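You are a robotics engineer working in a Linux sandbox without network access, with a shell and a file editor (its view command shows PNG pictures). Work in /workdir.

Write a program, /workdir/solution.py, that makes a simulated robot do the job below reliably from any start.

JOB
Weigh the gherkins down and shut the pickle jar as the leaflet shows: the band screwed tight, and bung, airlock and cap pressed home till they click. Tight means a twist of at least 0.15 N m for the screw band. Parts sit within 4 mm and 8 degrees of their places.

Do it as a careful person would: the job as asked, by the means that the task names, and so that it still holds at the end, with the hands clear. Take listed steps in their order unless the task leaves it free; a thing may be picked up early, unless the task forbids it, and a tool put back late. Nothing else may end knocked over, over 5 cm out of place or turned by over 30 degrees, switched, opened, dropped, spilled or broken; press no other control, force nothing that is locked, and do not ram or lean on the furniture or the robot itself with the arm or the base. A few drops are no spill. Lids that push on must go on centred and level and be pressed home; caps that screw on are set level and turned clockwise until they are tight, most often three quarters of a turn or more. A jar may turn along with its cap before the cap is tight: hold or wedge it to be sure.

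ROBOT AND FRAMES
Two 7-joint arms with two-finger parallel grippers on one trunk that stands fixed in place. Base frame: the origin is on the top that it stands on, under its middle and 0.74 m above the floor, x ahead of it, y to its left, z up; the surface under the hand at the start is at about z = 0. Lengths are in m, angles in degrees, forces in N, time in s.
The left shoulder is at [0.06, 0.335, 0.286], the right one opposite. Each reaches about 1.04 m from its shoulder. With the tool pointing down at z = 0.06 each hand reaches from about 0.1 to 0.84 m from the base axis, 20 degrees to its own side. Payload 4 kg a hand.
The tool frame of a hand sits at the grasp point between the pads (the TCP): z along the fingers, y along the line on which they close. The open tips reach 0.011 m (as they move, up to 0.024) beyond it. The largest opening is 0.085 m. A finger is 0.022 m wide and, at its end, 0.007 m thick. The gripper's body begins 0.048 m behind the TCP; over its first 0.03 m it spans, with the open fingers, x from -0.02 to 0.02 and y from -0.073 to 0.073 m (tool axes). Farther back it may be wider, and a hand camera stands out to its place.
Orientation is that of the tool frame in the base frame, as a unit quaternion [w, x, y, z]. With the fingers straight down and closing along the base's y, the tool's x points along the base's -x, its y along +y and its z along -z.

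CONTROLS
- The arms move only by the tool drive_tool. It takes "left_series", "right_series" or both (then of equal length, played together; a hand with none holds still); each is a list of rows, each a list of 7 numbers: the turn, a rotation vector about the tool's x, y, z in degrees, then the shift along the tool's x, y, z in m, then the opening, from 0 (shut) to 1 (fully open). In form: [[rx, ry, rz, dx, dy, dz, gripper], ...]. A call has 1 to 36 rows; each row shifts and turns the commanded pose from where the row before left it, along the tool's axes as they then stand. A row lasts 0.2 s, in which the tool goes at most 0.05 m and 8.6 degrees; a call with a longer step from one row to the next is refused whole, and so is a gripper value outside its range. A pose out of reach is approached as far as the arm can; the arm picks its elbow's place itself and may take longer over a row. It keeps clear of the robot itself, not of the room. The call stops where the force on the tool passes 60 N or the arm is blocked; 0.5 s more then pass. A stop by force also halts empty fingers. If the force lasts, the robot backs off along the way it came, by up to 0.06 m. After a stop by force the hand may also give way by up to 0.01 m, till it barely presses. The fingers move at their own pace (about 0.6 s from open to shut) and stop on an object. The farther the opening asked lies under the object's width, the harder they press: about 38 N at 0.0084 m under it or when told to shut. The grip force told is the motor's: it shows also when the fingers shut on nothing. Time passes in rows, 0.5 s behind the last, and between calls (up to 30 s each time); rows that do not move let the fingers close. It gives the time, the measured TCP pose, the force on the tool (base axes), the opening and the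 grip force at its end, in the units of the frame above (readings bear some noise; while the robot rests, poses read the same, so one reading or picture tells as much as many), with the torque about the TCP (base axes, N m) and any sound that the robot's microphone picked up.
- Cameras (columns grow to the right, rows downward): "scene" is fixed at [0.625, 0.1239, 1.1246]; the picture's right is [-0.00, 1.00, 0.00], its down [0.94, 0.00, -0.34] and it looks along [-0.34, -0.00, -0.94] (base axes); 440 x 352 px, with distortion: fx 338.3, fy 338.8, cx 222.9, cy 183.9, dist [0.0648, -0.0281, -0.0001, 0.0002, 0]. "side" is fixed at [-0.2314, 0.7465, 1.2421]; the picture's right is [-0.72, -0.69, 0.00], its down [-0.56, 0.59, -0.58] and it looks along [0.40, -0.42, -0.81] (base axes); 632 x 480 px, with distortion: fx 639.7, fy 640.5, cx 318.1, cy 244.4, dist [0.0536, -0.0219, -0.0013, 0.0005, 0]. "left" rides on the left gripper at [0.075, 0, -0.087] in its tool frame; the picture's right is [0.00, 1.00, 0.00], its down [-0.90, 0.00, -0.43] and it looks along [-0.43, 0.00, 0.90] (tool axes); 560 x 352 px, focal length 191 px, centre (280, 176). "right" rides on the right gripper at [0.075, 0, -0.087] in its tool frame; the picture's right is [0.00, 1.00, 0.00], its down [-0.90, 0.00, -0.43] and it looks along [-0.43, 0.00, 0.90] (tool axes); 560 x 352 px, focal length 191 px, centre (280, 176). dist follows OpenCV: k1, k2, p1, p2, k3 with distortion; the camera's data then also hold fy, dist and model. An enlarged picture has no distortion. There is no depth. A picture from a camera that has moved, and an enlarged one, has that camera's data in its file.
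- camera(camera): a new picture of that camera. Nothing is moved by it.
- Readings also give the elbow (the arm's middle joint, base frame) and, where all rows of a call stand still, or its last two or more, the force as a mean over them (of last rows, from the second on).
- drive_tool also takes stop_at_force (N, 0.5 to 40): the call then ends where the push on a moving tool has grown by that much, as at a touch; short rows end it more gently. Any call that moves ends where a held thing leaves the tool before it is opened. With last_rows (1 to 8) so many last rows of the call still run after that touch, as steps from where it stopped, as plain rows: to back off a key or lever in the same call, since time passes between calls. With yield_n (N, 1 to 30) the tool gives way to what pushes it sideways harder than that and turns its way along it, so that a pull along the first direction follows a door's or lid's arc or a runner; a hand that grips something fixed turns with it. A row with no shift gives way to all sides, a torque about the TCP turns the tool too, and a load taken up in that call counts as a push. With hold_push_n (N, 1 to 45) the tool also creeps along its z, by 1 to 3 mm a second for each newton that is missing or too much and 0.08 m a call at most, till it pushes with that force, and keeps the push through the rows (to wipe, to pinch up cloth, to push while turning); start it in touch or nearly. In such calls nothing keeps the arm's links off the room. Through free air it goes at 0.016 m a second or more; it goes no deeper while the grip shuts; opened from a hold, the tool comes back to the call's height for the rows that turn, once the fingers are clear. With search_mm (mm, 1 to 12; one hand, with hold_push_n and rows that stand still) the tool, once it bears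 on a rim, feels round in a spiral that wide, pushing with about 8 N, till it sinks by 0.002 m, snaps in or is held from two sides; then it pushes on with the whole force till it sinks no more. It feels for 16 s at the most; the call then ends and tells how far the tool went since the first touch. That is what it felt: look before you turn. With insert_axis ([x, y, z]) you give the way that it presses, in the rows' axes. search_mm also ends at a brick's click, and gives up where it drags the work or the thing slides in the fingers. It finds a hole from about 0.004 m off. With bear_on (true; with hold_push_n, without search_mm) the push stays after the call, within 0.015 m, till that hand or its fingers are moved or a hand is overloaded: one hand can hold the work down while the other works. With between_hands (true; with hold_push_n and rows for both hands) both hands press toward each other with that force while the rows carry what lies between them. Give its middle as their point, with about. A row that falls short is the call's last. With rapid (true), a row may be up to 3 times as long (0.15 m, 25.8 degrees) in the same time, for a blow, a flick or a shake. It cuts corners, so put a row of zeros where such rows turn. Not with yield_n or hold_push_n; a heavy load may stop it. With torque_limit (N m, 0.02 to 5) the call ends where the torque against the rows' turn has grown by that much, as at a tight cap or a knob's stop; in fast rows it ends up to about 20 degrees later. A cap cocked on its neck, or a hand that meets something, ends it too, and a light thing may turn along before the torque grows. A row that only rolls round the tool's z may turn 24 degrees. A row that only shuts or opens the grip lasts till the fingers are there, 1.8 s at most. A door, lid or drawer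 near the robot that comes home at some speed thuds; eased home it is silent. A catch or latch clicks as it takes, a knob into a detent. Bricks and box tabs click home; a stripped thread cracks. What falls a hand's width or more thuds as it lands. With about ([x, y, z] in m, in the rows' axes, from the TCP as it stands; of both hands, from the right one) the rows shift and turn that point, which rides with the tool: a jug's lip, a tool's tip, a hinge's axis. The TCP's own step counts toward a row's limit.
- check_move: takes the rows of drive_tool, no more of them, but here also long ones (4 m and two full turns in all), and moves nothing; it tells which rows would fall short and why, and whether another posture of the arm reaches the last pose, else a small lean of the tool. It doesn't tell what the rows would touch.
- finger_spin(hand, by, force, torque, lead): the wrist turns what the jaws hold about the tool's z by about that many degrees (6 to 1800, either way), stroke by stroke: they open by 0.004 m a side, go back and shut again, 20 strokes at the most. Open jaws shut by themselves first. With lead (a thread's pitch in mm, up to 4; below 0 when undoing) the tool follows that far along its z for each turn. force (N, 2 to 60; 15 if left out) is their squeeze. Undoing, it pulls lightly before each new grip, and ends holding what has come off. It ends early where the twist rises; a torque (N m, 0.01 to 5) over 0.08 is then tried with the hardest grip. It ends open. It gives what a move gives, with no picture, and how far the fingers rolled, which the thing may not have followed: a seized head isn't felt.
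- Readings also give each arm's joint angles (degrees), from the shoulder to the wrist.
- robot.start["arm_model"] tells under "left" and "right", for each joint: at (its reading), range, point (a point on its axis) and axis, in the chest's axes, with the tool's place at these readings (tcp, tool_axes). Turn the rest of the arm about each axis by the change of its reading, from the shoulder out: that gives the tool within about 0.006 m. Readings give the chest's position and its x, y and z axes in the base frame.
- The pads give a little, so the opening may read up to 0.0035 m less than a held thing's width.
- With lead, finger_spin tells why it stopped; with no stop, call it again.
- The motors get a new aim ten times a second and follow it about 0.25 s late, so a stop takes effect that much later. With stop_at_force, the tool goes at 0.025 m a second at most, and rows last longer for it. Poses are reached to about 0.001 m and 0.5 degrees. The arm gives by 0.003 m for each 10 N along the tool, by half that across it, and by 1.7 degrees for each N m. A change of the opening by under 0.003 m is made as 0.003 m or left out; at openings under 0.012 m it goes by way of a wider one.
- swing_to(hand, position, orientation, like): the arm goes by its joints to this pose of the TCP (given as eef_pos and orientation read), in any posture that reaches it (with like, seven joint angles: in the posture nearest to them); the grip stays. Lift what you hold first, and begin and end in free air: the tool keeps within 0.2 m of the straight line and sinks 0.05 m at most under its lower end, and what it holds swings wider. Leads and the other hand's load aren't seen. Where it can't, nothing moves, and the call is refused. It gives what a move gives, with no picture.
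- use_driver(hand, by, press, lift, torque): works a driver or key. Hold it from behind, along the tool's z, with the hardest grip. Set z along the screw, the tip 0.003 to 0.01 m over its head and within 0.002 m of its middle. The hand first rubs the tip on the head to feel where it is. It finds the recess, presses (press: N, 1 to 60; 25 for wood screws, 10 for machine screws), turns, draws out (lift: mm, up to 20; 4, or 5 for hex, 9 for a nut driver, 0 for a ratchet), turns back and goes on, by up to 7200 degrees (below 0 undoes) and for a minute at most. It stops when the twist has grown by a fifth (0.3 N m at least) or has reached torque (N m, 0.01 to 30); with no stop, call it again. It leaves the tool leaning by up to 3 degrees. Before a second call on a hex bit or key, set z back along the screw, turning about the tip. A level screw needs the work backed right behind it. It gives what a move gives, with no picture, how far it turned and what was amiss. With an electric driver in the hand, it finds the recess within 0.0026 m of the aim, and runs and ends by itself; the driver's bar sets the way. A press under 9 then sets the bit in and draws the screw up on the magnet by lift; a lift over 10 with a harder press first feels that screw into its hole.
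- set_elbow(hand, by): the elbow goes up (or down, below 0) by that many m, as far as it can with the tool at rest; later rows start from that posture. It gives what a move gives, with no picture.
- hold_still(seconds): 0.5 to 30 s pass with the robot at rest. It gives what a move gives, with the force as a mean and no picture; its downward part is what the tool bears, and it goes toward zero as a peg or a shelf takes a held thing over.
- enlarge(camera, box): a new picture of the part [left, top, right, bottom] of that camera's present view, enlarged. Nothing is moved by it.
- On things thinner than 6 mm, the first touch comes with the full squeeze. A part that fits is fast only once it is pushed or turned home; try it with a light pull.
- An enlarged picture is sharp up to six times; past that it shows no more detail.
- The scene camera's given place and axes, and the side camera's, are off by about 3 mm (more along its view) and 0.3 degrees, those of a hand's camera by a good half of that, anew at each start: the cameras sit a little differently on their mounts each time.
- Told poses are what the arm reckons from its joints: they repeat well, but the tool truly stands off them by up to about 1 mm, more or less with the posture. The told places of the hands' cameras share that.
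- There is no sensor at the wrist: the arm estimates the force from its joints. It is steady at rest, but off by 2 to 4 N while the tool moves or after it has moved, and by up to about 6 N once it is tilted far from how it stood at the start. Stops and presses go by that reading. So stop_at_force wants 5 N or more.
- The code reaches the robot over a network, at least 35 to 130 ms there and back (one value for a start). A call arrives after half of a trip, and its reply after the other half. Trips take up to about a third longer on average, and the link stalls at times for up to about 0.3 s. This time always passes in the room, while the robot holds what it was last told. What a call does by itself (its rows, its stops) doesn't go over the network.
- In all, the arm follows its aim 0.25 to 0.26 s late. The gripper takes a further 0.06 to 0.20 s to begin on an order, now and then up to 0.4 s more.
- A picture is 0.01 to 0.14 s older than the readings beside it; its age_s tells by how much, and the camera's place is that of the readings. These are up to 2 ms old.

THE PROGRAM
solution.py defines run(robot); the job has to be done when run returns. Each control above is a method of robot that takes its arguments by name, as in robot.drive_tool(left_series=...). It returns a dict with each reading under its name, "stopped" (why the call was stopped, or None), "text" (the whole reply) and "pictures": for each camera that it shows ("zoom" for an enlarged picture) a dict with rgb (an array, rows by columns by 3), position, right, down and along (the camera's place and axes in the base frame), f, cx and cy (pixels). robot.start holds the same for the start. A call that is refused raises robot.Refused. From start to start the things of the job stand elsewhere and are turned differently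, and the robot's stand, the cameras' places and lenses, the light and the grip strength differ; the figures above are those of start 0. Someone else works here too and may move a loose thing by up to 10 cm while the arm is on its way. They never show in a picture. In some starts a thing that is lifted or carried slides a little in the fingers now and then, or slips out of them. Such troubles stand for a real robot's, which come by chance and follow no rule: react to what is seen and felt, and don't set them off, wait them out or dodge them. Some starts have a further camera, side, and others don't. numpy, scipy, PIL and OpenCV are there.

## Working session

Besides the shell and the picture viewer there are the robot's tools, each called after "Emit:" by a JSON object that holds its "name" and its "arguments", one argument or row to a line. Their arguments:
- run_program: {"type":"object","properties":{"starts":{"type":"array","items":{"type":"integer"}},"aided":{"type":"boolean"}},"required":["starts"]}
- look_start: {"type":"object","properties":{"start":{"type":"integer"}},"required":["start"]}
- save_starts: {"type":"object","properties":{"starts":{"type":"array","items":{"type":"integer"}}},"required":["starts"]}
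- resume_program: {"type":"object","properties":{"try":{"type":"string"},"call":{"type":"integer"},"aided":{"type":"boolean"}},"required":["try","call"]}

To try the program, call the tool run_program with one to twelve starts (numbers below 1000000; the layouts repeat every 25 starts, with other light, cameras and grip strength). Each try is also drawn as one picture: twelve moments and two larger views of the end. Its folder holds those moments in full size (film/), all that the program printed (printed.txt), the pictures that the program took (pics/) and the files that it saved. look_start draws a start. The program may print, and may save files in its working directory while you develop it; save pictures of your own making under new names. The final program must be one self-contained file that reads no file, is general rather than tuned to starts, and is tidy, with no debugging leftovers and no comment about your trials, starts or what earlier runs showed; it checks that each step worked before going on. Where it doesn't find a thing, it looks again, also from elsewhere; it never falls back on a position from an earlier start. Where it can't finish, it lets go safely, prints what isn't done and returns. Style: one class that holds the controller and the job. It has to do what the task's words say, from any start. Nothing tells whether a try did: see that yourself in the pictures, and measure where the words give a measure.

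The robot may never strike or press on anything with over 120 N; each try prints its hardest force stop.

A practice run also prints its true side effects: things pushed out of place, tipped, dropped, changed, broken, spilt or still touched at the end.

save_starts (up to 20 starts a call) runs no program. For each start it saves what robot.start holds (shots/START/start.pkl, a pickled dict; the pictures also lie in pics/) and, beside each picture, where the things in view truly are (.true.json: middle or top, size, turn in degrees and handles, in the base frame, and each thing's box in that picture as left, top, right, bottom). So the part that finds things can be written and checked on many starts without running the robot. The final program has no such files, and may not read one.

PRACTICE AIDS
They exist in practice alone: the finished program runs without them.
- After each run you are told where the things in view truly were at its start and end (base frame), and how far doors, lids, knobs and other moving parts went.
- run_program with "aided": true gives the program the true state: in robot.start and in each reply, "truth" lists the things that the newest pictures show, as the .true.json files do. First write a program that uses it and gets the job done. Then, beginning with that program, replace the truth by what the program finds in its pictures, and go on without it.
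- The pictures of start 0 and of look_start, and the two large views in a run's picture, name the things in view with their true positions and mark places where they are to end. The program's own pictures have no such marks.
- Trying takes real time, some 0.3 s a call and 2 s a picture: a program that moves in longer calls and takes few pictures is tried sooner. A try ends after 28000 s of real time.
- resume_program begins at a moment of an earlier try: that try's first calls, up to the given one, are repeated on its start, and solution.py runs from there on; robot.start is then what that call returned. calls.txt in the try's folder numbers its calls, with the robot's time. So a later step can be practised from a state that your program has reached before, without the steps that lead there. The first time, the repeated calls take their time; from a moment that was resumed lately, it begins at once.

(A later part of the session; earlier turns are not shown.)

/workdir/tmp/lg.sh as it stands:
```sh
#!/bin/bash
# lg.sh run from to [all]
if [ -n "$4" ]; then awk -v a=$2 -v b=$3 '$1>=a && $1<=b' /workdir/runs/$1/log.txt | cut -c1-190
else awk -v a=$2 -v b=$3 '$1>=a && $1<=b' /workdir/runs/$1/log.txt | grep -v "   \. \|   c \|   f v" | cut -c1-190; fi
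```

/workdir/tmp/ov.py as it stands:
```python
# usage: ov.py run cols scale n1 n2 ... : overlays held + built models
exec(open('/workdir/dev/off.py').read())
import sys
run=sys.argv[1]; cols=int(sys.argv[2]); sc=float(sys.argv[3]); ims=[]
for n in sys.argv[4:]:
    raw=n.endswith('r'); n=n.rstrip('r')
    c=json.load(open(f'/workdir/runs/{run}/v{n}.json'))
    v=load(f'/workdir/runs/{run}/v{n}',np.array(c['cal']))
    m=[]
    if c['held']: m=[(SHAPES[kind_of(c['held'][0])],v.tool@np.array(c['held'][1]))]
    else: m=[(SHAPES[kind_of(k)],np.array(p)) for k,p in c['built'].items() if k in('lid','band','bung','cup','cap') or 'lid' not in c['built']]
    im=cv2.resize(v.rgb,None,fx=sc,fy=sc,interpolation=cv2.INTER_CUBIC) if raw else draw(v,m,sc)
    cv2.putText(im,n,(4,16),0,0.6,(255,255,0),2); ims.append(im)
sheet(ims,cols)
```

```bash
cd /workdir; tmp/lg.sh 044_start25 168 208 a; python tmp/ov.py 044_start25 3 0.9 164 171 181 187 196 202
```

```text
 168        f v168 [3.0, 3.0, 0.5, 0.0, 0.0, 0.0] su 0.74 [-1.5 -1.1  0.2  0.   0.   0. ]
 168    = sight -> True (339.6,99.2,0.0 y0 t0.0)T(340,100,88 f0 y-90 t0)
 169       . swing l (340.5,80.3,240.6 y-91 t179.4) F [ 1.6  1.1 -1.6] w32.0/33  [-42  13   1 105  -1  62  50]
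 171        f v171 [1.0, 0.4, 0.4, 0.4, 0.6, 0.7] su 0.55 [ 2.   0.1  0.7 -0.1 -0.8 -0. ]
 171        f v171 [5.0, 0.4, 5.0, 0.6, 8.0, 1.0] su 0.59 [-0.2  0.   6.5  0.2  0.9 -0. ]
 171    = measure_hold -> None weight 1(340.5,97.3,199.3 y-91 t0.9)T(522,323,16 f0 y-157 t0) T(341,72,211 f194 y-91 t1)
 172       . drive l (339.9,83.3,228.5 y-91 t178.4) F [ 1.  -0.2 -1. ] w32.0/32  Mz-0.09
 173       . drive l (341.5,82.9,221.2 y-91 t178.4) F [ 0.   0.2 -0.8] w32.0/32  Mz0.10
 174       . drive l (340.0,83.1,221.0 y-91 t178.8) F [ 1.   0.2 -1. ] w32.0/33  Mz-0.03
 175       . drive l (340.6,82.3,221.1 y-91 t178.5) F [ 1.1 -1.2 -0.9] w32.0/33  Mz0.10
 176       . drive l (340.9,84.0,220.8 y-91 t178.4) F [ 1.1 -0.7 -1.4] w32.0/33  Mz-0.05
 177        . drive l (340.8,82.3,175.9 y-91 t178.9) F [2.1 0.2 0.6] w32.0/33 STOP Mz0.10
 178        . drive l (340.7,82.5,175.8 y-91 t178.9) F [ 1.2  0.2 -0.2] w32.0/33 STOP Mz0.18
 178    = feel left -> 0.008674 (340.7,99.1,134.8 y-91 t0.4)
 179       . drive l (339.6,83.4,241.7 y-91 t178.0) F [ 0.8  0.2 -1.9] w32.0/33  Mz-0.06
 181        f v181 [1.0, 0.4, 0.4, 0.4, 0.6, 0.7] su 0.65 [-0.2 -0.2  0.3  0.1 -0.3  0.1]
 181        f v181 [5.0, 0.4, 5.0, 0.6, 8.0, 1.0] su 0.54 [-2.5 -0.1  6.2 -0.1  1.7  0. ]
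 181    = measure_hold -> None weight 1(340.6,99.9,199.8 y-91 t0.3)T(522,323,16 f0 y-157 t0) T(340,74,212 f195 y-91 t2)
 182       . swing l (284.4,166.2,273.9 y-91 t178.1) F [ 1.7 -1.9 -1.8] w32.0/33  [-36  -2   2 115  -2  66  58]
 184        f v184 [3.0, 3.0, 0.5, 0.0, 0.0, 0.0] su 0.78 [ 0.1 -0.1  0.3  0.   0.   0. ]
 184    = sight -> True (339.7,99.2,0.0 y0 t0.0)T(340,100,88 f0 y-90 t0)
 185       . swing l (340.4,82.3,241.1 y-91 t178.3) F [ 1.  -0.6 -1.6] w32.0/33  [-39  12  -1 106  -1  61  51]
 187        f v187 [1.0, 0.4, 0.4, 0.4, 0.6, 0.7] su 0.64 [ 0.2  0.1  0.3 -0.1  0.  -0.1]
 187        f v187 [5.0, 0.4, 5.0, 0.6, 8.0, 1.0] su 0.56 [-1.9  0.1  5.5  0.1  1.9  0.1]
 187    = measure_hold -> None weight 1(340.5,99.0,199.8 y-91 t0.2)T(522,323,16 f0 y-157 t0) T(340,74,212 f195 y-91 t2)
 188       . drive l (340.6,82.7,228.2 y-91 t178.0) F [ 1.2 -0.7 -1.4] w32.0/33  Mz0.05
 189       . drive l (340.8,83.4,221.8 y-91 t178.3) F [ 1.1 -0.5 -0.6] w32.0/33  Mz0.05
 190       . drive l (340.5,83.2,221.6 y-91 t178.6) F [ 1.2 -0.7 -0.5] w32.0/33  Mz0.03
 191       . drive l (340.6,83.0,222.1 y-91 t178.0) F [ 0.8 -0.4 -1.9] w32.0/33  Mz-0.02
 192        . drive l (341.1,83.6,176.2 y-91 t178.4) F [ 1.7 -0.3  0.5] w32.0/33 STOP Mz0.06
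 193        . drive l (341.2,83.5,175.7 y-91 t178.5) F [ 1.5 -0.6  1. ] w32.0/33 STOP Mz0.09
 193    = feel left -> 0.008059 (341.4,99.9,134.1 y-91 t0.2)
 194       . drive l (340.4,83.9,242.0 y-91 t178.1) F [ 2.2 -0.2 -2.4] w32.0/33  Mz-0.13
 196        f v196 [1.0, 0.4, 0.4, 0.4, 0.6, 0.7] su 0.63 [-0.1  0.3  0.5 -0.1 -0.5 -0. ]
 196        f v196 [5.0, 0.4, 5.0, 0.6, 8.0, 1.0] su 0.65 [-0.5  0.2  2.4 -0.1 -1.4 -0.3]
 196    = measure_hold -> None weight 1(340.5,100.3,199.6 y-91 t0.5)T(522,323,16 f0 y-157 t0) T(340,75,212 f196 y-91 t2)
 197       . swing l (284.3,166.7,273.3 y-91 t177.8) F [ 1.2 -0.7 -2.3] w32.0/33  [-33  -2  -1 116  -2  66  58]
 199        f v199 [3.0, 3.0, 0.5, 0.0, 0.0, 0.0] su 0.79 [-0.1 -0.   0.1  0.   0.   0. ]
 199    = sight -> True (339.6,99.1,0.0 y0 t0.0)T(340,100,88 f0 y-90 t0)
 200       . swing l (342.0,82.3,241.7 y-91 t177.9) F [ 0.9  0.3 -1.6] w32.0/33  [-37  12  -4 105  -1  61  51]
 202        f v202 [1.0, 0.4, 0.4, 0.4, 0.6, 0.7] su 0.69 [-0.3 -0.   0.4  0.  -0.4  0.2]
 202        f v202 [5.0, 0.4, 5.0, 0.6, 8.0, 1.0] su 0.58 [-1.4 -0.1  3.5  0.2  0.1  0.4]
 202    = measure_hold -> None weight 1(341.8,99.5,199.6 y-91 t0.5)T(522,323,16 f0 y-157 t0) T(342,74,213 f196 y-91 t2)
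 203       . drive l (341.7,83.2,229.8 y-91 t177.5) F [ 0.7 -0.3 -0.3] w32.0/32  Mz0.09
 204       . drive l (341.9,82.8,222.2 y-91 t177.1) F [ 0.7 -0.4 -0.6] w32.0/33  Mz0.13
 205        . drive l (341.4,82.3,175.4 y-91 t177.6) F [ 0.9  0.1 -0.4] w32.0/33 STOP Mz0.24
 206        . drive l (342.3,82.7,175.5 y-91 t177.6) F [1.  0.3 1. ] w32.0/33 STOP Mz0.07
 206    = feel left -> 0.006893 (342.3,99.2,132.9 y-91 t0.2)
 206   = lower weight 1 -> True 
 207      . drive l (342.3,82.6,175.5 y-91 t177.6) F [ 1.3 -0.4  0.8] w32.0/20  Mz0.08
 208      . drive l (342.3,82.6,175.5 y-91 t177.6) F [ 1.3 -0.2  0.7] w36.4/0  Mz0.07
```

View /workdir/tmp/m.png

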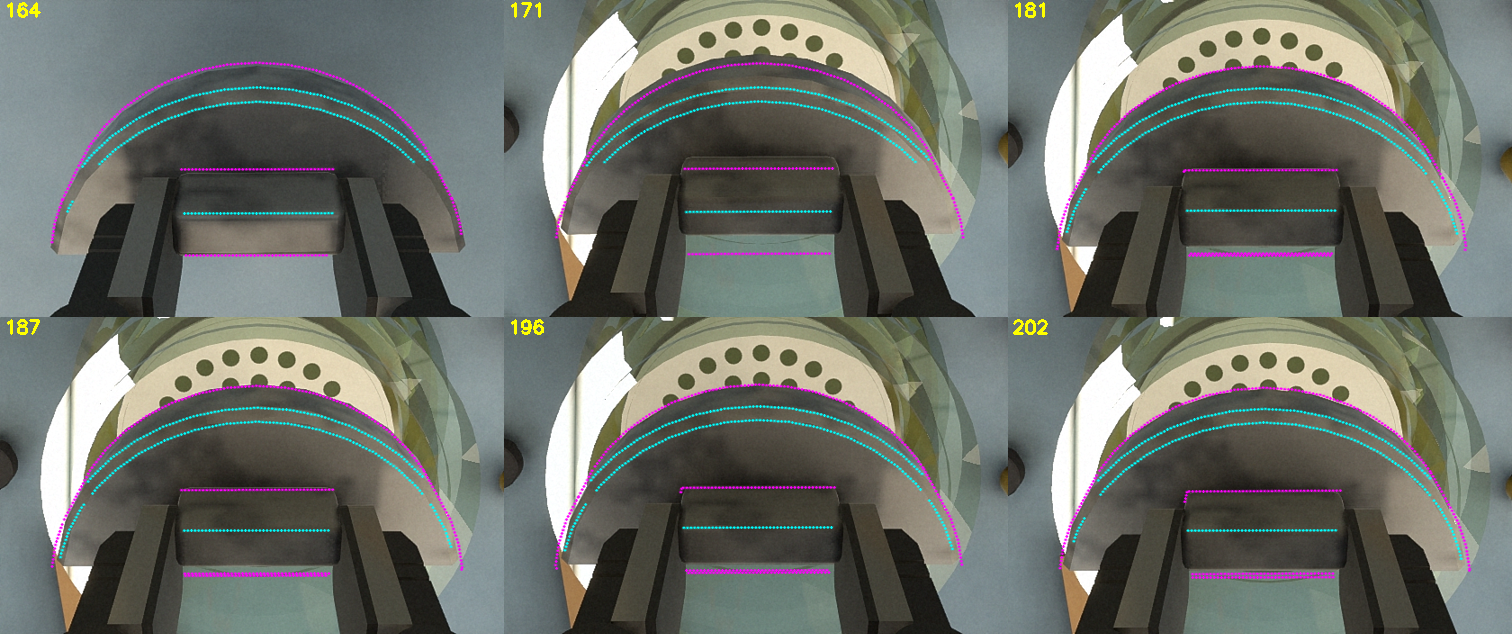

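```bash
cd /workdir; wc -l src/*.py; cat src/c_parts.py; cat tmp/sub.py
```

```text
  195 src/a_geom.py
   83 src/b_mesh.py
  214 src/c_parts.py
  294 src/d_vision.py
  867 src/e_job.py
 1653 total


# ---------------------------------------------------------------- the things
# Every part has its origin under its middle, as it stands when it is fitted;
# a weight has it on the axis of the jar.

LEAFLET_FACE = shift(y=-0.096) @ rot(0, 63)
SHAPES = {
    "jar": mesh(lathe([(60.85, 158), (60.85, 172.1), (52, 172.1), (52, 175.1), (48.8, 175.1), (48.8, 158)]),
                lathe([(0, 124.2), (48.1, 124.2), (48.1, 124.3), (0, 124.3)]), glass=True),
    "grid": mesh(lathe([(0, 0), (47.15, 0), (47.15, 4.3), (7, 4.3), (7, 36), (0, 36)], 1.0)),
    "weight": mesh(half_lathe([(45.2, 0), (45.2, 13.4), (43.3, 15.9)], 8),
                   block(19.4, 28.6, -15.5, 15.5, 15.9, 31.5)),
    "seal": mesh(lathe([(56, 0), (60.85, 0), (60.85, 3.5), (52.7, 3.5), (52.7, 0), (56, 0)], 0.3)),
    "lid": mesh(lathe([(8.2, 5), (8.2, 0), (47, 0), (47, 9.2), (60.55, 9.2), (60.55, 13.3), (16.8, 13.3), (16.8, 25),
                       (8.2, 25), (8.2, 5)], 0.25)),
    "band": mesh(lathe([(63, 10), (63, 0), (65.75, 0), (65.75, 26), (51.8, 26), (51.8, 23), (63, 23), (63, 10)], 0.8),
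                 block(50, 73.4, -5.8, 5.8, 26, 46, 1.1), block(-73.4, -50, -5.8, 5.8, 26, 46, 1.1)),
    "bung": mesh(lathe([(4.8, 10), (4.8, 0), (6.7, 0), (8, 4), (8, 13), (13.95, 13), (13.95, 21.6), (6.1, 21.6),
                        (4.8, 20.9), (4.8, 10)])),
    "cup": mesh(lathe([(0, 0), (3.9, 0), (3.9, 17), (16.8, 17), (16.8, 51), (20.4, 51), (20.4, 53), (16.8, 53),
                       (16.8, 61.6), (14.8, 61.6), (14.8, 20), (0, 20)])),
    "float": mesh(lathe([(0, 0), (10.45, 0), (10.45, 29), (5.95, 29), (5.95, 43.9), (0, 43.9)], 0.85)),
    "cap": mesh(lathe([(0, 20), (17.8, 20), (17.8, 0), (20.7, 0), (20.7, 22.4), (0, 22.4)], 0.55)),
    "cross": mesh(block(-70, 70, -7, 7, 0, 12), block(-7, 7, -70, 70, 0, 12)),
    "rack": mesh(block(-60, 60, -28, 28, 0, 20)),
    "leaflet": mesh(apply(LEAFLET_FACE, block(-210, 210, 0, 297, -1, 0))),
}
PAD = [(-10.9, -26.3), (10.9, -26.3), (10.9, 6.6), (9.6, 9.6), (6.6, 10.9), (-6.6, 10.9), (-9.6, 9.6), (-10.9, 6.6)]
OPEN_PADS = mesh(*(apply(rot(2, side) @ rot(0, 90), prism(PAD, *layer))
                   for side in (0, 180) for layer in ((42.54, 44.07), (44.07, 49.18))))
BRINE = mesh(lathe([(0, 124), (48, 124), (48, 125), (0, 125)]))
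LEAFLET_BODY = mesh(apply(LEAFLET_FACE, block(-218, 218, -8, 305, -1, 6)), block(-218, 218, 30, 105, 0, 260),
                    block(-218, 218, -96, 105, 0, 1))
JAR_BODY = mesh(lathe([(70, 0), (70, 140), (61, 158), (61, 172), (52, 175), (49, 175), (49, 125), (0, 125)]))
BODIES = {**SHAPES, "jar": JAR_BODY, "leaflet": LEAFLET_BODY}
MASKS = {**BODIES, "leaflet": mesh(apply(LEAFLET_FACE, block(-218, 218, 30, 305, -1, 6)))}
CLOUDS = {kind: cloud(shape, 0.013 if kind == "leaflet" else 0.007) for kind, shape in BODIES.items()}
MIDDLES = {kind: (shape.corners.min(0) + shape.corners.max(0)) / 2 for kind, shape in BODIES.items()}
RADII = {kind: np.linalg.norm(shape.corners - MIDDLES[kind], axis=1).max() for kind, shape in BODIES.items()}

# Log of red over green, of blue over green and of brightness over the picture's; spread of the first two, of the last.
COLOURS = {
    "jar": (0.0, -0.6, -0.05, 0.22, 0.6), "grid": (0.0, -0.04, 0.35, 0.09, 0.3),
    "weight": (0.03, -0.03, -0.25, 0.07, 0.5), "seal": (0.76, -0.6, 0.3, 0.25, 0.7),
    "lid": (0.05, -0.1, 0.35, 0.09, 0.3), "band": (-0.5, -0.47, -0.3, 0.2, 0.8),
    "bung": (0.04, -0.02, -1.0, 0.12, 0.4), "cup": (-0.05, 0.0, 0.1, 0.06, 0.4),
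    "float": (0.23, -1.05, 0.1, 0.3, 0.7), "cap": (0.98, -0.15, 0.2, 0.26, 0.7),
    "cross": (0.3, -0.43, 0.1, 0.15, 0.6), "rack": (0.28, -0.42, 0.1, 0.15, 0.6),
    "leaflet": (0.07, -0.12, 0.25, 0.08, 0.4),
}


def tipped(kind, angle):
    """Pose of a part that lies on the table, tipped over by an angle, with its middle over the origin."""
    pose = rot(1, angle) @ shift(*-MIDDLES[kind])
    return shift(z=-apply(pose, SHAPES[kind].corners)[:, 2].min()) @ pose


def lying(pose):
    return 20 < lean(pose) < 160


# The ways in which a thing comes to rest, the usual one first: its pose, the height of its outline and the
# period of its turn.
UPRIGHT = np.eye(4)
RESTS = {
    "jar": [(UPRIGHT, 0.1245, 0)], "grid": [(UPRIGHT, 0.003, 0)], "weight": [(shift(x=-0.024), 0.011, 360)],
    "seal": [(UPRIGHT, 0.003, 0)], "lid": [(UPRIGHT, 0.012, 0)], "band": [(UPRIGHT, 0.024, 180)],
    "bung": [(UPRIGHT, 0.019, 0), (tipped("bung", 61), 0.013, 360), (tipped("bung", 90), 0.014, 360),
             (tipped("bung", 180), 0.007, 0)],
    "cup": [(tipped("cup", 84.2), 0.018, 360)],
    "float": [(UPRIGHT, 0.022, 0), (tipped("float", 90), 0.0105, 360)],
    "cap": [(UPRIGHT, 0.018, 0), (tipped("cap", 90), 0.02, 360), (tipped("cap", 180), 0.018, 0)],
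    "cross": [(UPRIGHT, 0.01, 90)], "rack": [(UPRIGHT, 0.018, 180)],
}

# The leaflet's steps. For each kind of part: what it is centred on, the heights of its foot where it first
# meets the jar, where it can be let go at the latest and where it is home, and the most that the tool may lean.
STEPS = ("grid", "weight 1", "weight 2", "seal", "lid", "band", "bung", "cup", "float", "cap")
SEATS = {kind: SimpleNamespace(on=on, entry=entry * MM, landed=landed * MM, home=home * MM, lean=most)
         for kind, (on, entry, landed, home, most) in {
             "grid": ("jar", 175, 129, 126, 20), "weight": ("grid", 175, 133, 130, 15),
             "seal": ("jar", 175, 177.5, 172, 20), "lid": ("jar", 176, 171, 168, 30),
             "band": ("lid", 181, 168.5, 165, 30), "bung": ("lid", 193, 186, 180, 80),
             "cup": ("bung", 202.5, 194, 186, 85), "float": ("bung", 248, 223, 213, 80),
             "cap": ("bung", 248, 244, 239.5, 80)}.items()}

# How much wider than a part the fingers open to leave it on the jar, where that differs from the usual.
RELEASE_ROOM = {"weight": 0.004, "seal": 0.005, "float": 0.005, "cup": 0.02}

# Push fits: the height of the face to press on, the opening that sets the finger tips on it, and the height
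# and the width at which the part can be turned.
PUSH_FITS = {"bung": (0.022, 0.0, 0.015, 0.028), "cup": (0.062, 0.026, 0.0545, 0.034), "cap": (0.023, 0.0, 0.01, 0.042)}

# The pushes that are tried on a push fit, in newtons, until it clicks.
PUSHES = (15, 24, 36)

# Parts that are felt into their places if they come down on the rim.
FELT_IN = ("lid", "bung", "cup", "cap")

# The band's thread: its lead, the height under which the band is down, and the rise in twist that means tight.
BAND_LEAD, BAND_DOWN, TIGHT_TWIST = 0.006, 0.161, 0.45


def kind_of(name):
    return name.split()[0]


def middles_apart(kind, a, b):
    return apart(a @ shift(*MIDDLES[kind]), b @ shift(*MIDDLES[kind]))


def pinch(place, width, tilt):
    """Tool pose that has the lowest corners of the pads at a place, closes along its y and leans by tilt."""
    corner = 0.0066 * np.clip(tilt / 30, -1, 1)
    rise = 0.0043 + (0.0066 - abs(corner)) * abs(np.sin(np.radians(tilt)))
    return place @ shift(z=rise) @ rot(1, tilt) @ TOOL_DOWN @ shift(x=corner, z=0.0043 - tip_reach(width))


def cup_grasps():
    """Grasps across the body of the lying cup; those that lean from its stem serve only to lay it elsewhere."""
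    ways = [(tilt, roll, 0.009) for tilt in range(40, 135, 5) for roll in (0, -10, 10)]
    for tilt, roll, depth in ways + [(tilt, roll, 0.004) for tilt in (75, 90, 105) for roll in (-23, 23)]:
        under_flange = 0.051 - (0.011 + depth * np.cos(np.radians(tilt))) / np.sin(np.radians(tilt))
        place = rot(2, roll) @ shift(z=under_flange if tilt < 90 else 0.034)
        tool = place @ rot(1, -tilt) @ TOOL_DOWN @ shift(z=depth - tip_reach(0.034))
        for turn in (0, 180):
            yield tool @ rot(2, turn), 0.034, 0.15 * abs(tilt - 55) + 0.3 * abs(roll) + turn / 18, tilt < 90


def pinch_grasps(kind):
    """Pinches at any lean; those of endless cost serve only to lay the part elsewhere."""
    places = {
        "grid": [(spin @ shift(z=0.016), 0.014, 0) for spin in spins()],
        "weight": [(shift(0.018, 0, 0.0175) @ spin, 0.032, 0) for spin in spins(2)]
        + [(shift(0.024, 0, 0.0175) @ rot(2, turn), 0.010, np.inf) for turn in (90, 270)],
        "seal": [(spin @ shift(0.057, 0, height) @ rot(2, turn), 0.009, cost) for spin in spins()
                 for turn in (90, 270) for height, cost in ((-0.0003, 0), (0.0009, 5))],
        "lid": [(spin @ shift(z=0.0155), 0.034, 0) for spin in spins()],
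        "band": [(spin @ shift(0.062, 0, 0.029) @ rot(2, turn), width, cost) for spin in spins(2)
                 for turn, width, cost in ((0, 0.012, 0), (180, 0.012, 0), (90, 0.024, 3), (270, 0.024, 3))]
        + [(spin @ shift(0.059, 0, 0.012) @ rot(2, turn), 0.014, np.inf)
           for spin in spins() if abs(spin[1, 0]) > 0.4 for turn in (90, 270)],
        "bung": [(spin @ shift(z=0.0135), 0.028, 0) for spin in spins()],
        "float": [(spin @ shift(aside, 0, 0.033), 0.012, 4000 * abs(aside)) for spin in spins()
                  for aside in (0, -0.0025, 0.0025)],
        "cap": [(spin @ shift(z=0.008), 0.042, 0) for spin in spins()],
    }
    steepest = max(SEATS[kind].lean, 55)
    for place, width, cost in places[kind]:
        for tilt in range(-steepest, steepest + 1, 5):
            tool = pinch(place, width, tilt)
            against_rim = kind == "weight" and tool[0, 2] < -0.01
            fits = cost < np.inf and abs(tilt) <= SEATS[kind].lean and not against_rim
            yield tool, width, min(cost, 5) + 0.3 * abs(tilt), fits
    if len(RESTS[kind]) > 1:
        height, width = {"bung": (0.02, 0.028), "float": (0.022, 0.021), "cap": (0.018, 0.042)}[kind]
        for spin in spins():
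            for tilt in (45, 50, 55, 70, 90):
                for side in (-1, 1):
                    yield pinch(spin @ shift(z=height) @ rot(0, 180), width, side * tilt), width, 30, False


def fingers_pass(kind, tool, width):
    """Whether the open fingers come to a grasp without meeting the part itself."""
    x, y, z = apply(np.linalg.inv(tool), CLOUDS[kind]).T
    beside, behind = np.abs(y) - (width + GRASP_ROOM) / 2, tip_reach(width + GRASP_ROOM) - z
    return not np.any((np.abs(x) < 0.013) & (behind > 0.004) & (-0.002 < beside) & (beside < 0.016))


def list_grasps(kind):
    """The ways to hold a part: tool poses in its frame, widths, costs, and whether it can be fitted so."""
    grasps = [grasp for grasp in (cup_grasps() if kind == "cup" else pinch_grasps(kind))
              if fingers_pass(kind, *grasp[:2])]
    return SimpleNamespace(**dict(zip(("tool", "width", "cost", "fits"), map(np.array, zip(*grasps)))))


GRASPS = {kind: list_grasps(kind) for kind in SEATS}


def tube(radius, length):
    return mesh(lathe([(0, 0), *((radius, z) for z in np.linspace(0, length, 8)), (0, length)])[:, ::4])


def hand_model(tool, opening):
    """The fingers and the palm, a little too large."""
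    tip, half = tip_reach(opening) / MM, opening / MM / 2
    skins = [block(-24, 24, -62, 62, -90, -46)]
    for side in (rot(2, 0), rot(2, 180)):
        skins += [apply(side, skin) for skin in (
            block(-12, 12, half - 0.3, half + 8.5, tip - 39, tip + 1),
            block(-15, 15, half + 4, half + 15, tip - 50, tip - 6),
            block(-21, 21, half * 0.6 + 3, half + 30, -50, tip - 38))]
    return [(mesh(*skins), tool)]


def arm_model(hand, joints):
    """The foot and the links of an arm."""
    elbow, wrist, _ = arm_frames(hand, joints)
    return [(tube(53, 340), shift(*SHOULDER[hand][:2])), (tube(60, 440), elbow @ rot(0, 180)),
            (tube(56, 340), wrist @ rot(0, 180))]


POST = [(tube(56, 110), np.eye(4)), (tube(32, 900), shift(x=0.01) @ rot(1, -14))]

# Places of the hand cameras for a look over the table: x, y to the hand's own side, z, and the forward lean.
SURVEYS = ([(0.24, 0.2, 0.46, 0), (0.44, 0.24, 0.5, 25)], [(0.3, 0.38, 0.46, 3), (0.52, 0.06, 0.5, 30)],
           [(0.3, 0.04, 0.5, -5), (0.46, 0.34, 0.52, 15)])
SEARCH_ORDER = ("jar", "band", "seal", "cap", "rack", "cross", "lid", "grid", "bung", "float", "weight 1", "weight 2",
                "cup")
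LEAST_SCORE = {**dict.fromkeys(RESTS, 0.33), "cross": 0.18, "float": 0.15, "cup": 0.2}
LEAST_SUPPORT = 0.45
STAND_OFF = 0.075
import sys
def sub(path, old, new):
    p='/workdir/src/'+path; s=open(p).read()
    assert s.count(old)==1, (s.count(old), old[:60])
    open(p,'w').write(s.replace(old,new))
def rep(path, start, end, new):
    p='/workdir/src/'+path; s=open(p).read()
    assert s.count(start)==1, (s.count(start), start)
    i=s.index(start); j=s.index(end,i+1)
    open(p,'w').write(s[:i]+new+s[j:])
```

```bash
cd /workdir; sed -n 1,420p src/e_job.py
```

```text
# ---------------------------------------------------------------- the job

class PickleJarJob:
    """Finds the parts with the hand cameras and fits them to the jar one by one, checking each."""

    def __init__(self, robot):
        self.robot = robot
        self.readings = dict(robot.start)
        self.opening = dict.fromkeys(HANDS, FULL_OPENING)
        self.camera_error = dict.fromkeys(HANDS, np.eye(4))
        self.clicks = 0
        self.loose = {}      # poses of the things on the table
        self.built = {}      # poses of the jar and of the parts on it
        self.held = None     # hand, name and pose in the tool frame of the part being carried
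        self.dropped = set()
        self.done = []
        self.gherkins = 0.0

    # ------------------------------------------------------------ moving

    def call(self, control, **arguments):
        reply = getattr(self.robot, control)(**arguments)
        self.readings.update(reply)
        heard = [row for row in reply["text"].splitlines() if row.startswith("heard")]
        self.clicks += sum(row.count("snap") + row.count("click") for row in heard)
        if self.held and "left the tool" in (reply["stopped"] or ""):
            self.lose()
        return reply

    def lose(self):
        """Notes where the part has slipped out of the hand, and breaks off what was being done with it."""
        held, self.held = self.held, None
        self.loose[held.name] = self.tool(held.hand) @ held.pose
        self.dropped.add(held.name)
        raise InterruptedError(f"the {held.name} slipped out of the hand")

    def tool(self, hand):
        pose = shift(*self.readings[hand + "_eef_pos"])
        pose[:3, :3] = Rotation.from_quat(np.roll(self.readings[hand + "_orientation"], -1)).as_matrix()
        return pose

    def joints(self, hand):
        return np.array(self.readings[hand + "_joint angles"]) * JOINT_SIGNS[hand]

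    def force(self, hand):
        return np.array(self.readings[hand + "_wrist_force"])

    def drive(self, hand, steps, **options):
        """Runs steps, each a shift and a rotation vector in the tool's axes; tells whether all of them ran."""
        rows = [[*np.roll(step, 3).tolist(), min(self.opening[hand] / FULL_OPENING, 1.0)] for step in steps]
        return not any(self.call("drive_tool", **{hand + "_series": rows[first:first + 36]}, **options)["stopped"]
                       for first in range(0, len(rows), 36))

    def move(self, hand, goal, pace=0.02, **options):
        poses = [self.tool(hand), *line(self.tool(hand), goal, pace)]
        return self.drive(hand, [between(a, b) for a, b in zip(poses, poses[1:])], **options)

    def grip(self, hand, opening):
        self.opening[hand] = float(opening)
        if not self.drive(hand, [np.zeros(6)]):
            self.drive(hand, [np.zeros(6)])

    def settle(self, hand, goal):
        """Goes to a pose nearby and corrects what the arm has left over."""
        for _ in range(4):
            free = self.move(hand, goal, 0.004, stop_at_force=10)
            left = between(self.tool(hand), goal)
            if not free or (apart(self.tool(hand), goal) < 0.25 * MM and np.linalg.norm(left[3:]) < 0.4):
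                break

    def feel(self, hand, goal, force=6):
        """Goes gently toward a pose until there or until something stays in the way; gives the way left."""
        left = np.inf
        for _ in range(6):
            before = left
            free = self.move(hand, goal, 0.002, stop_at_force=force)
            left = np.linalg.norm(between(self.tool(hand), goal)[:3])
            if free or before - left < 0.5 * MM:
                break
        return left

    def swing(self, hand, joints, splits=2):
        tool = arm_frames(hand, joints)[2]
        turn = np.roll(Rotation.from_matrix(tool[:3, :3]).as_quat(), 1)
        try:
            reply = self.call("swing_to", hand=hand, position=tool[:3, 3].tolist(), orientation=turn.tolist(),
                              like=(joints * JOINT_SIGNS[hand]).tolist())
        except self.robot.Refused:
            if not splits:
                raise
            self.swing(hand, (self.joints(hand) + joints) / 2, splits - 1)
            self.swing(hand, joints, splits - 1)
            return
        if reply["stopped"]:
            raise RuntimeError(f"the {hand} arm was stopped on its way")

    # ------------------------------------------------------------ keeping clear

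    def clearance(self, hand, opening=None, ignore=None, loaded=True, fingers=True, other_arm=PARKED):
        """A function that gives, for postures of an arm, the narrowest gap to anything around."""
        carried = hand_balls(self.opening[hand] if opening is None else opening)
        near_table = np.arange(len(carried)) < PAD_BALLS
        if not fingers:
            keep = carried[:, 2] < -0.025
            carried, near_table = carried[keep], near_table[keep]
        if loaded and self.held and self.held.hand == hand:
            load = apply(self.held.pose, CLOUDS[kind_of(self.held.name)][::2])
            carried = np.vstack([carried, np.c_[load, np.full(len(load), 0.002)]])
            near_table = np.r_[near_table, np.ones(len(load), bool)]
        things = {**self.loose, **self.built}
        points = np.vstack([[0, 0, -1]] + [apply(pose, CLOUDS[kind_of(name)])
                                           for name, pose in things.items() if name != ignore])
        tree = cKDTree(points)
        other, other_radii = arm_balls(OTHER[hand], other_arm, hand_balls(FULL_OPENING)[PAD_BALLS - 1:])
        walls = []
        if "leaflet" in things:
            facing = heading(things["leaflet"][:, 1])
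            normals = rot(2, [facing, 90 * round(facing / 90)])[:, :3, 0]
            walls += [(normal, normal @ things["leaflet"][:3, 3] + 0.125) for normal in normals]
            walls += [(normal, max(least, (points @ normal).max() + 0.04))
                      for normal, least in zip(np.array([[1, 0, 0], [0, 1, 0], [0, -1, 0]]), (1.0, 0.6, 0.6))]

        def gaps(joints):
            centres, radii = arm_balls(hand, joints, carried)
            x, y, z = np.moveaxis(centres, -1, 0)

            def column(axis, radius, top):
                beside, above = np.hypot(x - axis[0], y - axis[1]) - radius, z - top
                return np.hypot(np.maximum(beside, 0), np.maximum(above, 0))

            on_hand = np.arange(len(radii)) < len(carried)
            gap = np.min([
                z + 0.012 * np.r_[near_table, np.zeros(len(radii) - len(carried))],
                tree.query(centres, distance_upper_bound=0.12)[0] - 0.001,
                column((0, 0), 0.056, 0.11), column((np.minimum(0.025 - 0.25 * z, 0), 0), 0.035, 2.0),
                column(SHOULDER[OTHER[hand]], 0.07, 0.36), np.where(on_hand, column(SHOULDER[hand], 0.05, 0.34), 1),
                (np.linalg.norm(centres[:, :, None] - other[0], axis=3) - other_radii).min(2) - 0.03,
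                *(limit - centres @ normal for normal, limit in walls)], 0)
            return (gap - radii).min(1)

        return gaps

    def route(self, hand, goal, room):
        """Postures that lead to a goal posture and keep this much room, except near the ends; else None."""
        gaps = self.clearance(hand, other_arm=self.joints(OTHER[hand]))
        nodes = np.array([self.joints(hand), goal, *detours(hand, self.joints(hand)), *detours(hand, goal)])
        ends, end_gaps = arm_frames(hand, nodes[:2])[2][:, :3, 3], gaps(nodes[:2])

        def passable(joints):
            distance = np.linalg.norm(arm_frames(hand, joints)[2][:, None, :3, 3] - ends, axis=2)
            return gaps(joints) >= np.minimum((end_gaps - 0.002 + 4 * room * distance).min(1), room)

        def span(a, b):
            return np.abs((nodes[a] - nodes[b]) * [1, 1, 1, 1, 0.5, 0.5, 0.2]).max()

        queue, unreached = [(0.0, 0.0, [0])], set(np.flatnonzero(passable(nodes)))
        while queue:
            _, length, way = heapq.heappop(queue)
            if way[-1] not in unreached:
                continue
            if len(way) > 1:
                leg = np.linspace(nodes[way[-2]], nodes[way[-1]], int(span(*way[-2:]) / 1.2) + 3)
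                if not (passable(leg[::5]).all() and passable(leg).all()):
                    continue
            if way[-1] == 1:
                return nodes[way[1:]]
            unreached.remove(way[-1])
            for node in unreached:
                longer = length + span(way[-1], node) + 15
                heapq.heappush(queue, (longer + span(node, 1) + 15 * (node != 1), longer, way + [node]))
        return None

    def reach(self, hand, joints):
        """Takes an arm to a posture by a free route; tells whether there was one."""
        for room in (0.03, 0.012):
            way = self.route(hand, joints, room)
            if way is not None:
                for posture in way:
                    self.swing(hand, posture)
                return True
        return False

    def park(self, hand):
        if np.abs(self.joints(hand) - PARKED)[:6].max() > 3:
            wrist = np.clip(self.joints(hand)[6], -90, 90)
            if not self.reach(hand, np.r_[PARKED[:6], wrist]):
                raise RuntimeError(f"the {hand} arm has no free way back")

    def travel(self, hand, goal):
        """Parks the other arm and takes the tool to a pose; tells whether there was a free route."""
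        self.park(OTHER[hand])
        return self.reach(hand, arm_joints(hand, goal))

    def easiest(self, hand, tools, costs=0.0, gap=0.004, **options):
        """Indices and costs of the sequences of tool poses that an arm can follow clear of things, best first."""
        costs = costs + strain(hand, tools).max(1) + 0.01 * np.abs(
            arm_joints(hand, tools[:, 0]) - self.joints(hand)).max(1)
        joints = arm_joints(hand, tools)
        costs[np.abs(np.diff(joints, axis=1)).max((1, 2), initial=0) > 60] = np.inf
        able = np.flatnonzero(costs < np.inf)
        if len(able):
            gaps = self.clearance(hand, **options)(joints[able].reshape(-1, 7)).reshape(len(able), -1).min(1)
            costs[able] += 400 * np.maximum(gap + 0.012 - gaps, 0)
            able = able[gaps > gap]
        able = able[np.argsort(costs[able])]
        return able, costs[able]

    # ------------------------------------------------------------ looking

    def own_model(self, hand):
        """What may hide things from a hand's camera: the robot itself."""
        model = POST + hand_model(self.tool(hand), self.readings[hand + "_opening"])
        return model + [link for side in HANDS for link in arm_model(side, self.joints(side))]

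    def load_model(self, hand, fuller=0.045):
        """The part in a hand; the soft bung is a little fuller than the opening between the fingers."""
        if not self.held or self.held.hand != hand:
            return []
        squash = np.eye(4)
        if self.held.name == "bung":
            squash[1, 1] = np.clip(self.readings[hand + "_opening"] / self.held.width + fuller, 0.3, 1)
        return [(SHAPES[kind_of(self.held.name)], self.tool(hand) @ squash @ self.held.pose)]

    def enlarge(self, hand, box):
        picture = self.call("enlarge", camera=hand, box=[int(round(edge)) for edge in box])["pictures"]["zoom"]
        return make_view(picture, self.camera_error[hand])

    def overview(self):
        """The whole view of the fixed camera, without the robot."""
        height, width = self.robot.start["pictures"]["scene"]["rgb"].shape[:2]
        picture = self.call("enlarge", camera="scene", box=[0, 0, width, height])["pictures"]["zoom"]
        return without(make_view(picture, np.eye(4)), [part for hand in HANDS for part in self.own_model(hand)])

    def hand_camera(self, hand):
        return SimpleNamespace(pose=self.tool(hand) @ CAMERA_MOUNT, lens=HAND_LENS, size=HAND_PICTURE)

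    def zoom(self, hand, points, margin):
        """A still, enlarged view of some points and a margin around them, without the robot."""
        self.call("hold_still", seconds=0.5)
        pixels = project(self.hand_camera(hand), points[:, None] + margin * np.r_[np.eye(3), -np.eye(3)])
        whole = np.array(HAND_PICTURE)
        low, high = np.clip(pixels.min((0, 1)), 0, whole), np.clip(pixels.max((0, 1)), 0, whole)
        half = whole * np.clip(((high - low) / whole).max(), 0.17, 1) / 2
        middle = np.clip((low + high) / 2, half, whole - half)
        return without(self.enlarge(hand, [*(middle - half), *(middle + half)]), self.own_model(hand), 1)

    def wide_views(self, hand):
        self.call("hold_still", seconds=0.5)
        return [without(self.enlarge(hand, box), self.own_model(hand), 1)
                for box in ([0, 8, 300, 197], [260, 8, 560, 197])]

    def calibrate(self, hand):
        """Finds how a camera sits on its mount from the open pads; tells whether they were seen well."""
        self.camera_error[hand] = np.eye(4)
        view = self.enlarge(hand, [172, 172, 388, 308])
        motion, support = fit([view], [(OPEN_PADS, self.tool(hand))], view.pose, (2, 2, 2, 0.08, 0.08, 0.08))
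        if support > 0.6:
            self.camera_error[hand] = np.linalg.inv(motion @ view.pose) @ view.pose
        return support > 0.6

    def survey_views(self, stations, calibrating=False):
        views = []
        for hand in HANDS:
            uncalibrated = calibrating
            for x, y, z, forward in stations:
                camera = shift(x, y * np.sign(SHOULDER[hand][1]), z) @ rot(1, -forward) @ rot(2, 180) @ TOOL_DOWN
                if self.travel(hand, camera @ shift(*-CAMERA_MOUNT[:3, 3])):
                    if uncalibrated:
                        self.call("hold_still", seconds=0.5)
                        uncalibrated = not self.calibrate(hand)
                    views += self.wide_views(hand)
        return views

    def look_at(self, hand, target, radius, tools, distances, slant_cost=0.15):
        """Takes a camera, turned as in one of these tool poses, to where it sees a level circle best."""
        camera = self.hand_camera(hand)
        hiding = hand_model(self.tool(hand), self.readings[hand + "_opening"]) + self.load_model(hand)
        clear = cv2.erode(1 - cover(camera, hiding), np.ones((9, 9)), borderValue=0)
        aims = np.array([(u, v, 1) for u in range(130, 431, 30) for v in range(40, 221, 20)])
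        aims = aims @ np.linalg.inv(HAND_LENS).T
        aims = (np.multiply.outer(distances, aims / np.linalg.norm(aims, axis=1, keepdims=True))).reshape(-1, 3)
        poses, costs = [], []
        for tool in tools:
            axes = (tool @ CAMERA_MOUNT)[:3, :3]
            seen = (aims[:, None] + (circle(target, radius) - target[:3, 3]) @ axes) @ HAND_LENS.T
            share = sample(clear, seen[..., :2] / np.maximum(seen[..., 2:], 0.01)).mean(1)
            rays = aims @ axes.T
            lengths = np.linalg.norm(rays, axis=1)
            cost = 40 * (1 - share) + slant_cost * np.degrees(np.arccos(-rays[:, 2] / lengths)) + 60 * lengths
            for best in np.argsort(cost)[:max(300 // len(tools), 6)]:
                pose = tool.copy()
                pose[:3, 3] = target[:3, 3] - rays[best] - tool[:3, :3] @ CAMERA_MOUNT[:3, 3]
                poses.append(pose)
                costs.append(cost[best])
        self.park(OTHER[hand])
        order, _ = self.easiest(hand, np.array(poses)[:, None], np.array(costs), gap=0.015)
        return any(self.travel(hand, poses[index]) for index in order[:5])

    def candidates(self, views, name, rests, middle=(0.5, 0.0), half=(0.56, 0.64), pitch=0.002):
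        """Places on the table where these views may show a thing at rest, best first, as (score, pose)."""
        kind = kind_of(name)
        known = [(MASKS[kind_of(other)], pose) for other, pose in {**self.loose, **self.built}.items()
                 if other != name and (kind, other) != ("seal", "cross")]
        views = [without(view, known) for view in views]
        found = [(score * (0.85 if index else 1), pose) for index, rest in enumerate(rests)
                 for score, pose in spot(views, kind, rest, middle, half, pitch)]

        def on_table(pose):
            along, behind, _ = apply(np.linalg.inv(self.loose["leaflet"]) @ pose, MIDDLES[kind])
            return behind < (-0.1 if abs(along) < 0.222 else 0.09)

        return sorted((place for place in found if on_table(place[1])), key=itemgetter(0), reverse=True)

    def survey(self):
        """Looks over the table, from more places if need be, until everything is found."""
        views, overview = [], self.overview()
        for stations in SURVEYS:
            views += self.survey_views(stations, calibrating=not views)
            self.loose, self.built = {}, {}
            score, leaflet = spot_leaflet([overview, *views])
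            missing = ["leaflet"]
            if score > 0.35:
                self.loose["leaflet"] = leaflet
                missing = []
                for name in SEARCH_ORDER:
                    found = self.candidates(views, name, RESTS[kind_of(name)][:1])
                    if found and found[0][0] > LEAST_SCORE[kind_of(name)]:
                        (self.built if name == "jar" else self.loose)[name] = found[0][1]
                    else:
                        missing.append(name)
            if not missing:
                return
        if {"leaflet", "jar"} & set(missing):
            raise RuntimeError(f"the {missing[0]} was not found")

    def search(self, name, doubted):
        """Looks for a lost part near its last place, then all over the table; doubted places count for less."""
        kind, last, views = kind_of(name), self.loose.pop(name, None), []

        def odds(pose):
            nearness = 0 if last is None else np.exp(-(apart(pose, last) / 0.2) ** 2)
            return (1 + nearness) * 0.4 ** sum(middles_apart(kind, pose, place) < 0.02 for place in doubted)

        for stations in (None, *SURVEYS):
            if stations:
                views += self.survey_views(stations)
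            elif last is not None:
                views += self.views_around(last)
            found = [(score * odds(pose), pose) for score, pose in self.candidates(views, name, RESTS[kind])]
            score, pose = max(found, key=itemgetter(0), default=(0, None))
            if score > LEAST_SCORE[kind] * (0.5 if stations is SURVEYS[-1] else 1):
                self.loose[name] = pose
                return
        raise RuntimeError(f"the {name} was not found within reach")

    def views_around(self, pose):
        """Wide views of a place, from the hand that is nearest."""
        tools = [spin @ rot(1, tilt) @ TOOL_DOWN for spin in spins(12) for tilt in (0, -20, -40)]
        for hand in sorted(HANDS, key=lambda side: np.linalg.norm(SHOULDER[side] - pose[:3, 3])):
            self.park(OTHER[hand])
            self.grip(hand, FULL_OPENING)
            if self.look_at(hand, shift(*pose[:3, 3]), 0.13, tools, (0.34, 0.42)):
                return self.wide_views(hand)
        return []

    def refine(self, view, kind, pose, doubt):
        """A thing's pose fitted to a view, and the share of its edges that were found."""
        view = heightened(view) if kind in ("jar", "cup") else view
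        motion, support = fit([view], [(SHAPES[kind], pose)], shift(*apply(pose, MIDDLES[kind])), doubt)
        return motion @ pose, support

    def measure(self, hand, name):
        """Takes a close look at a loose part and corrects its pose; tells whether it is there."""
        kind, pose = kind_of(name), self.loose[name]
        middle = apply(pose, MIDDLES[kind])
        view = self.zoom(hand, apply(pose, SHAPES[kind].corners), 0.022)

        def fitted(guess):
            turn = 7 * (kind in ("weight", "band") or lying(guess))
            return self.refine(view, kind, guess, (4, 4, 4, 5, 5, 0) if kind == "seal" else (4, 4, 0.5, 0.3, 0.3, turn))

        fits = [fitted(pose)]
        if fits[0][1] < 0.75 or name in self.dropped:
            guesses = [guess for rest in RESTS[kind]
                       for _, guess in self.candidates([view], name, [rest], middle, (0.1, 0.1), 0.001)[:2]]
            guesses += [swivel(apply(guess, MIDDLES[kind]), 180) @ guess
                        for guess in [pose, *guesses[::2]] if lying(guess)]
            fits += map(fitted, guesses)
        merits = [support ** 2 * visible_edges(view, [(SHAPES[kind], pose)])[2].sum() for pose, support in fits]
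        pose, support = fits[np.argmax(merits)]
        if support > LEAST_SUPPORT:
            self.loose[name] = pose
        return support > LEAST_SUPPORT

    def measure_hold(self):
        """Checks that the part is still in the hand, and corrects for how it has slid."""
        hand, kind = self.held.hand, kind_of(self.held.name)
        view = self.zoom(hand, apply(self.tool(hand) @ self.held.pose, SHAPES[kind].corners), 0.01)
        view = heightened(view) if kind == "cup" else view
        tool = self.tool(hand)
        if self.readings[hand + "_opening"] < 0.3 * self.held.width or self.readings[hand + "_gripper_force"] < 1:
            self.lose()
        soft = kind == "bung"
        models = [self.load_model(hand, fuller) for fuller in ((0.02, 0.045, 0.07) if soft else (0,))]
        motion, support = np.eye(4), 0.24
        for doubt in ((1, 0.4, 0.4, 0.4, 0.6, 0.7), (1.2 if soft else 5, 0.4, 5, 0.6, 8, 1)):
            found = max((fit([view], model, tool @ shift(z=0.015), doubt) for model in models), key=itemgetter(1))
            if found[1] > support + 0.06:
                motion, support = found
        self.held.pose = np.linalg.inv(tool) @ motion @ tool @ self.held.pose

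    def landmarks(self):
        """The parts by which the jar's place is best seen now, and the circle that takes them in."""
        names = list(self.built)
        if "lid" in names:
            names = [name for name in ("band", "lid", "bung")[:2 if "cup" in names else 3] if name in names]
        return names, shift(*self.built["jar"][:2, 3], 0.18 if "lid" in names else 0.172)
```

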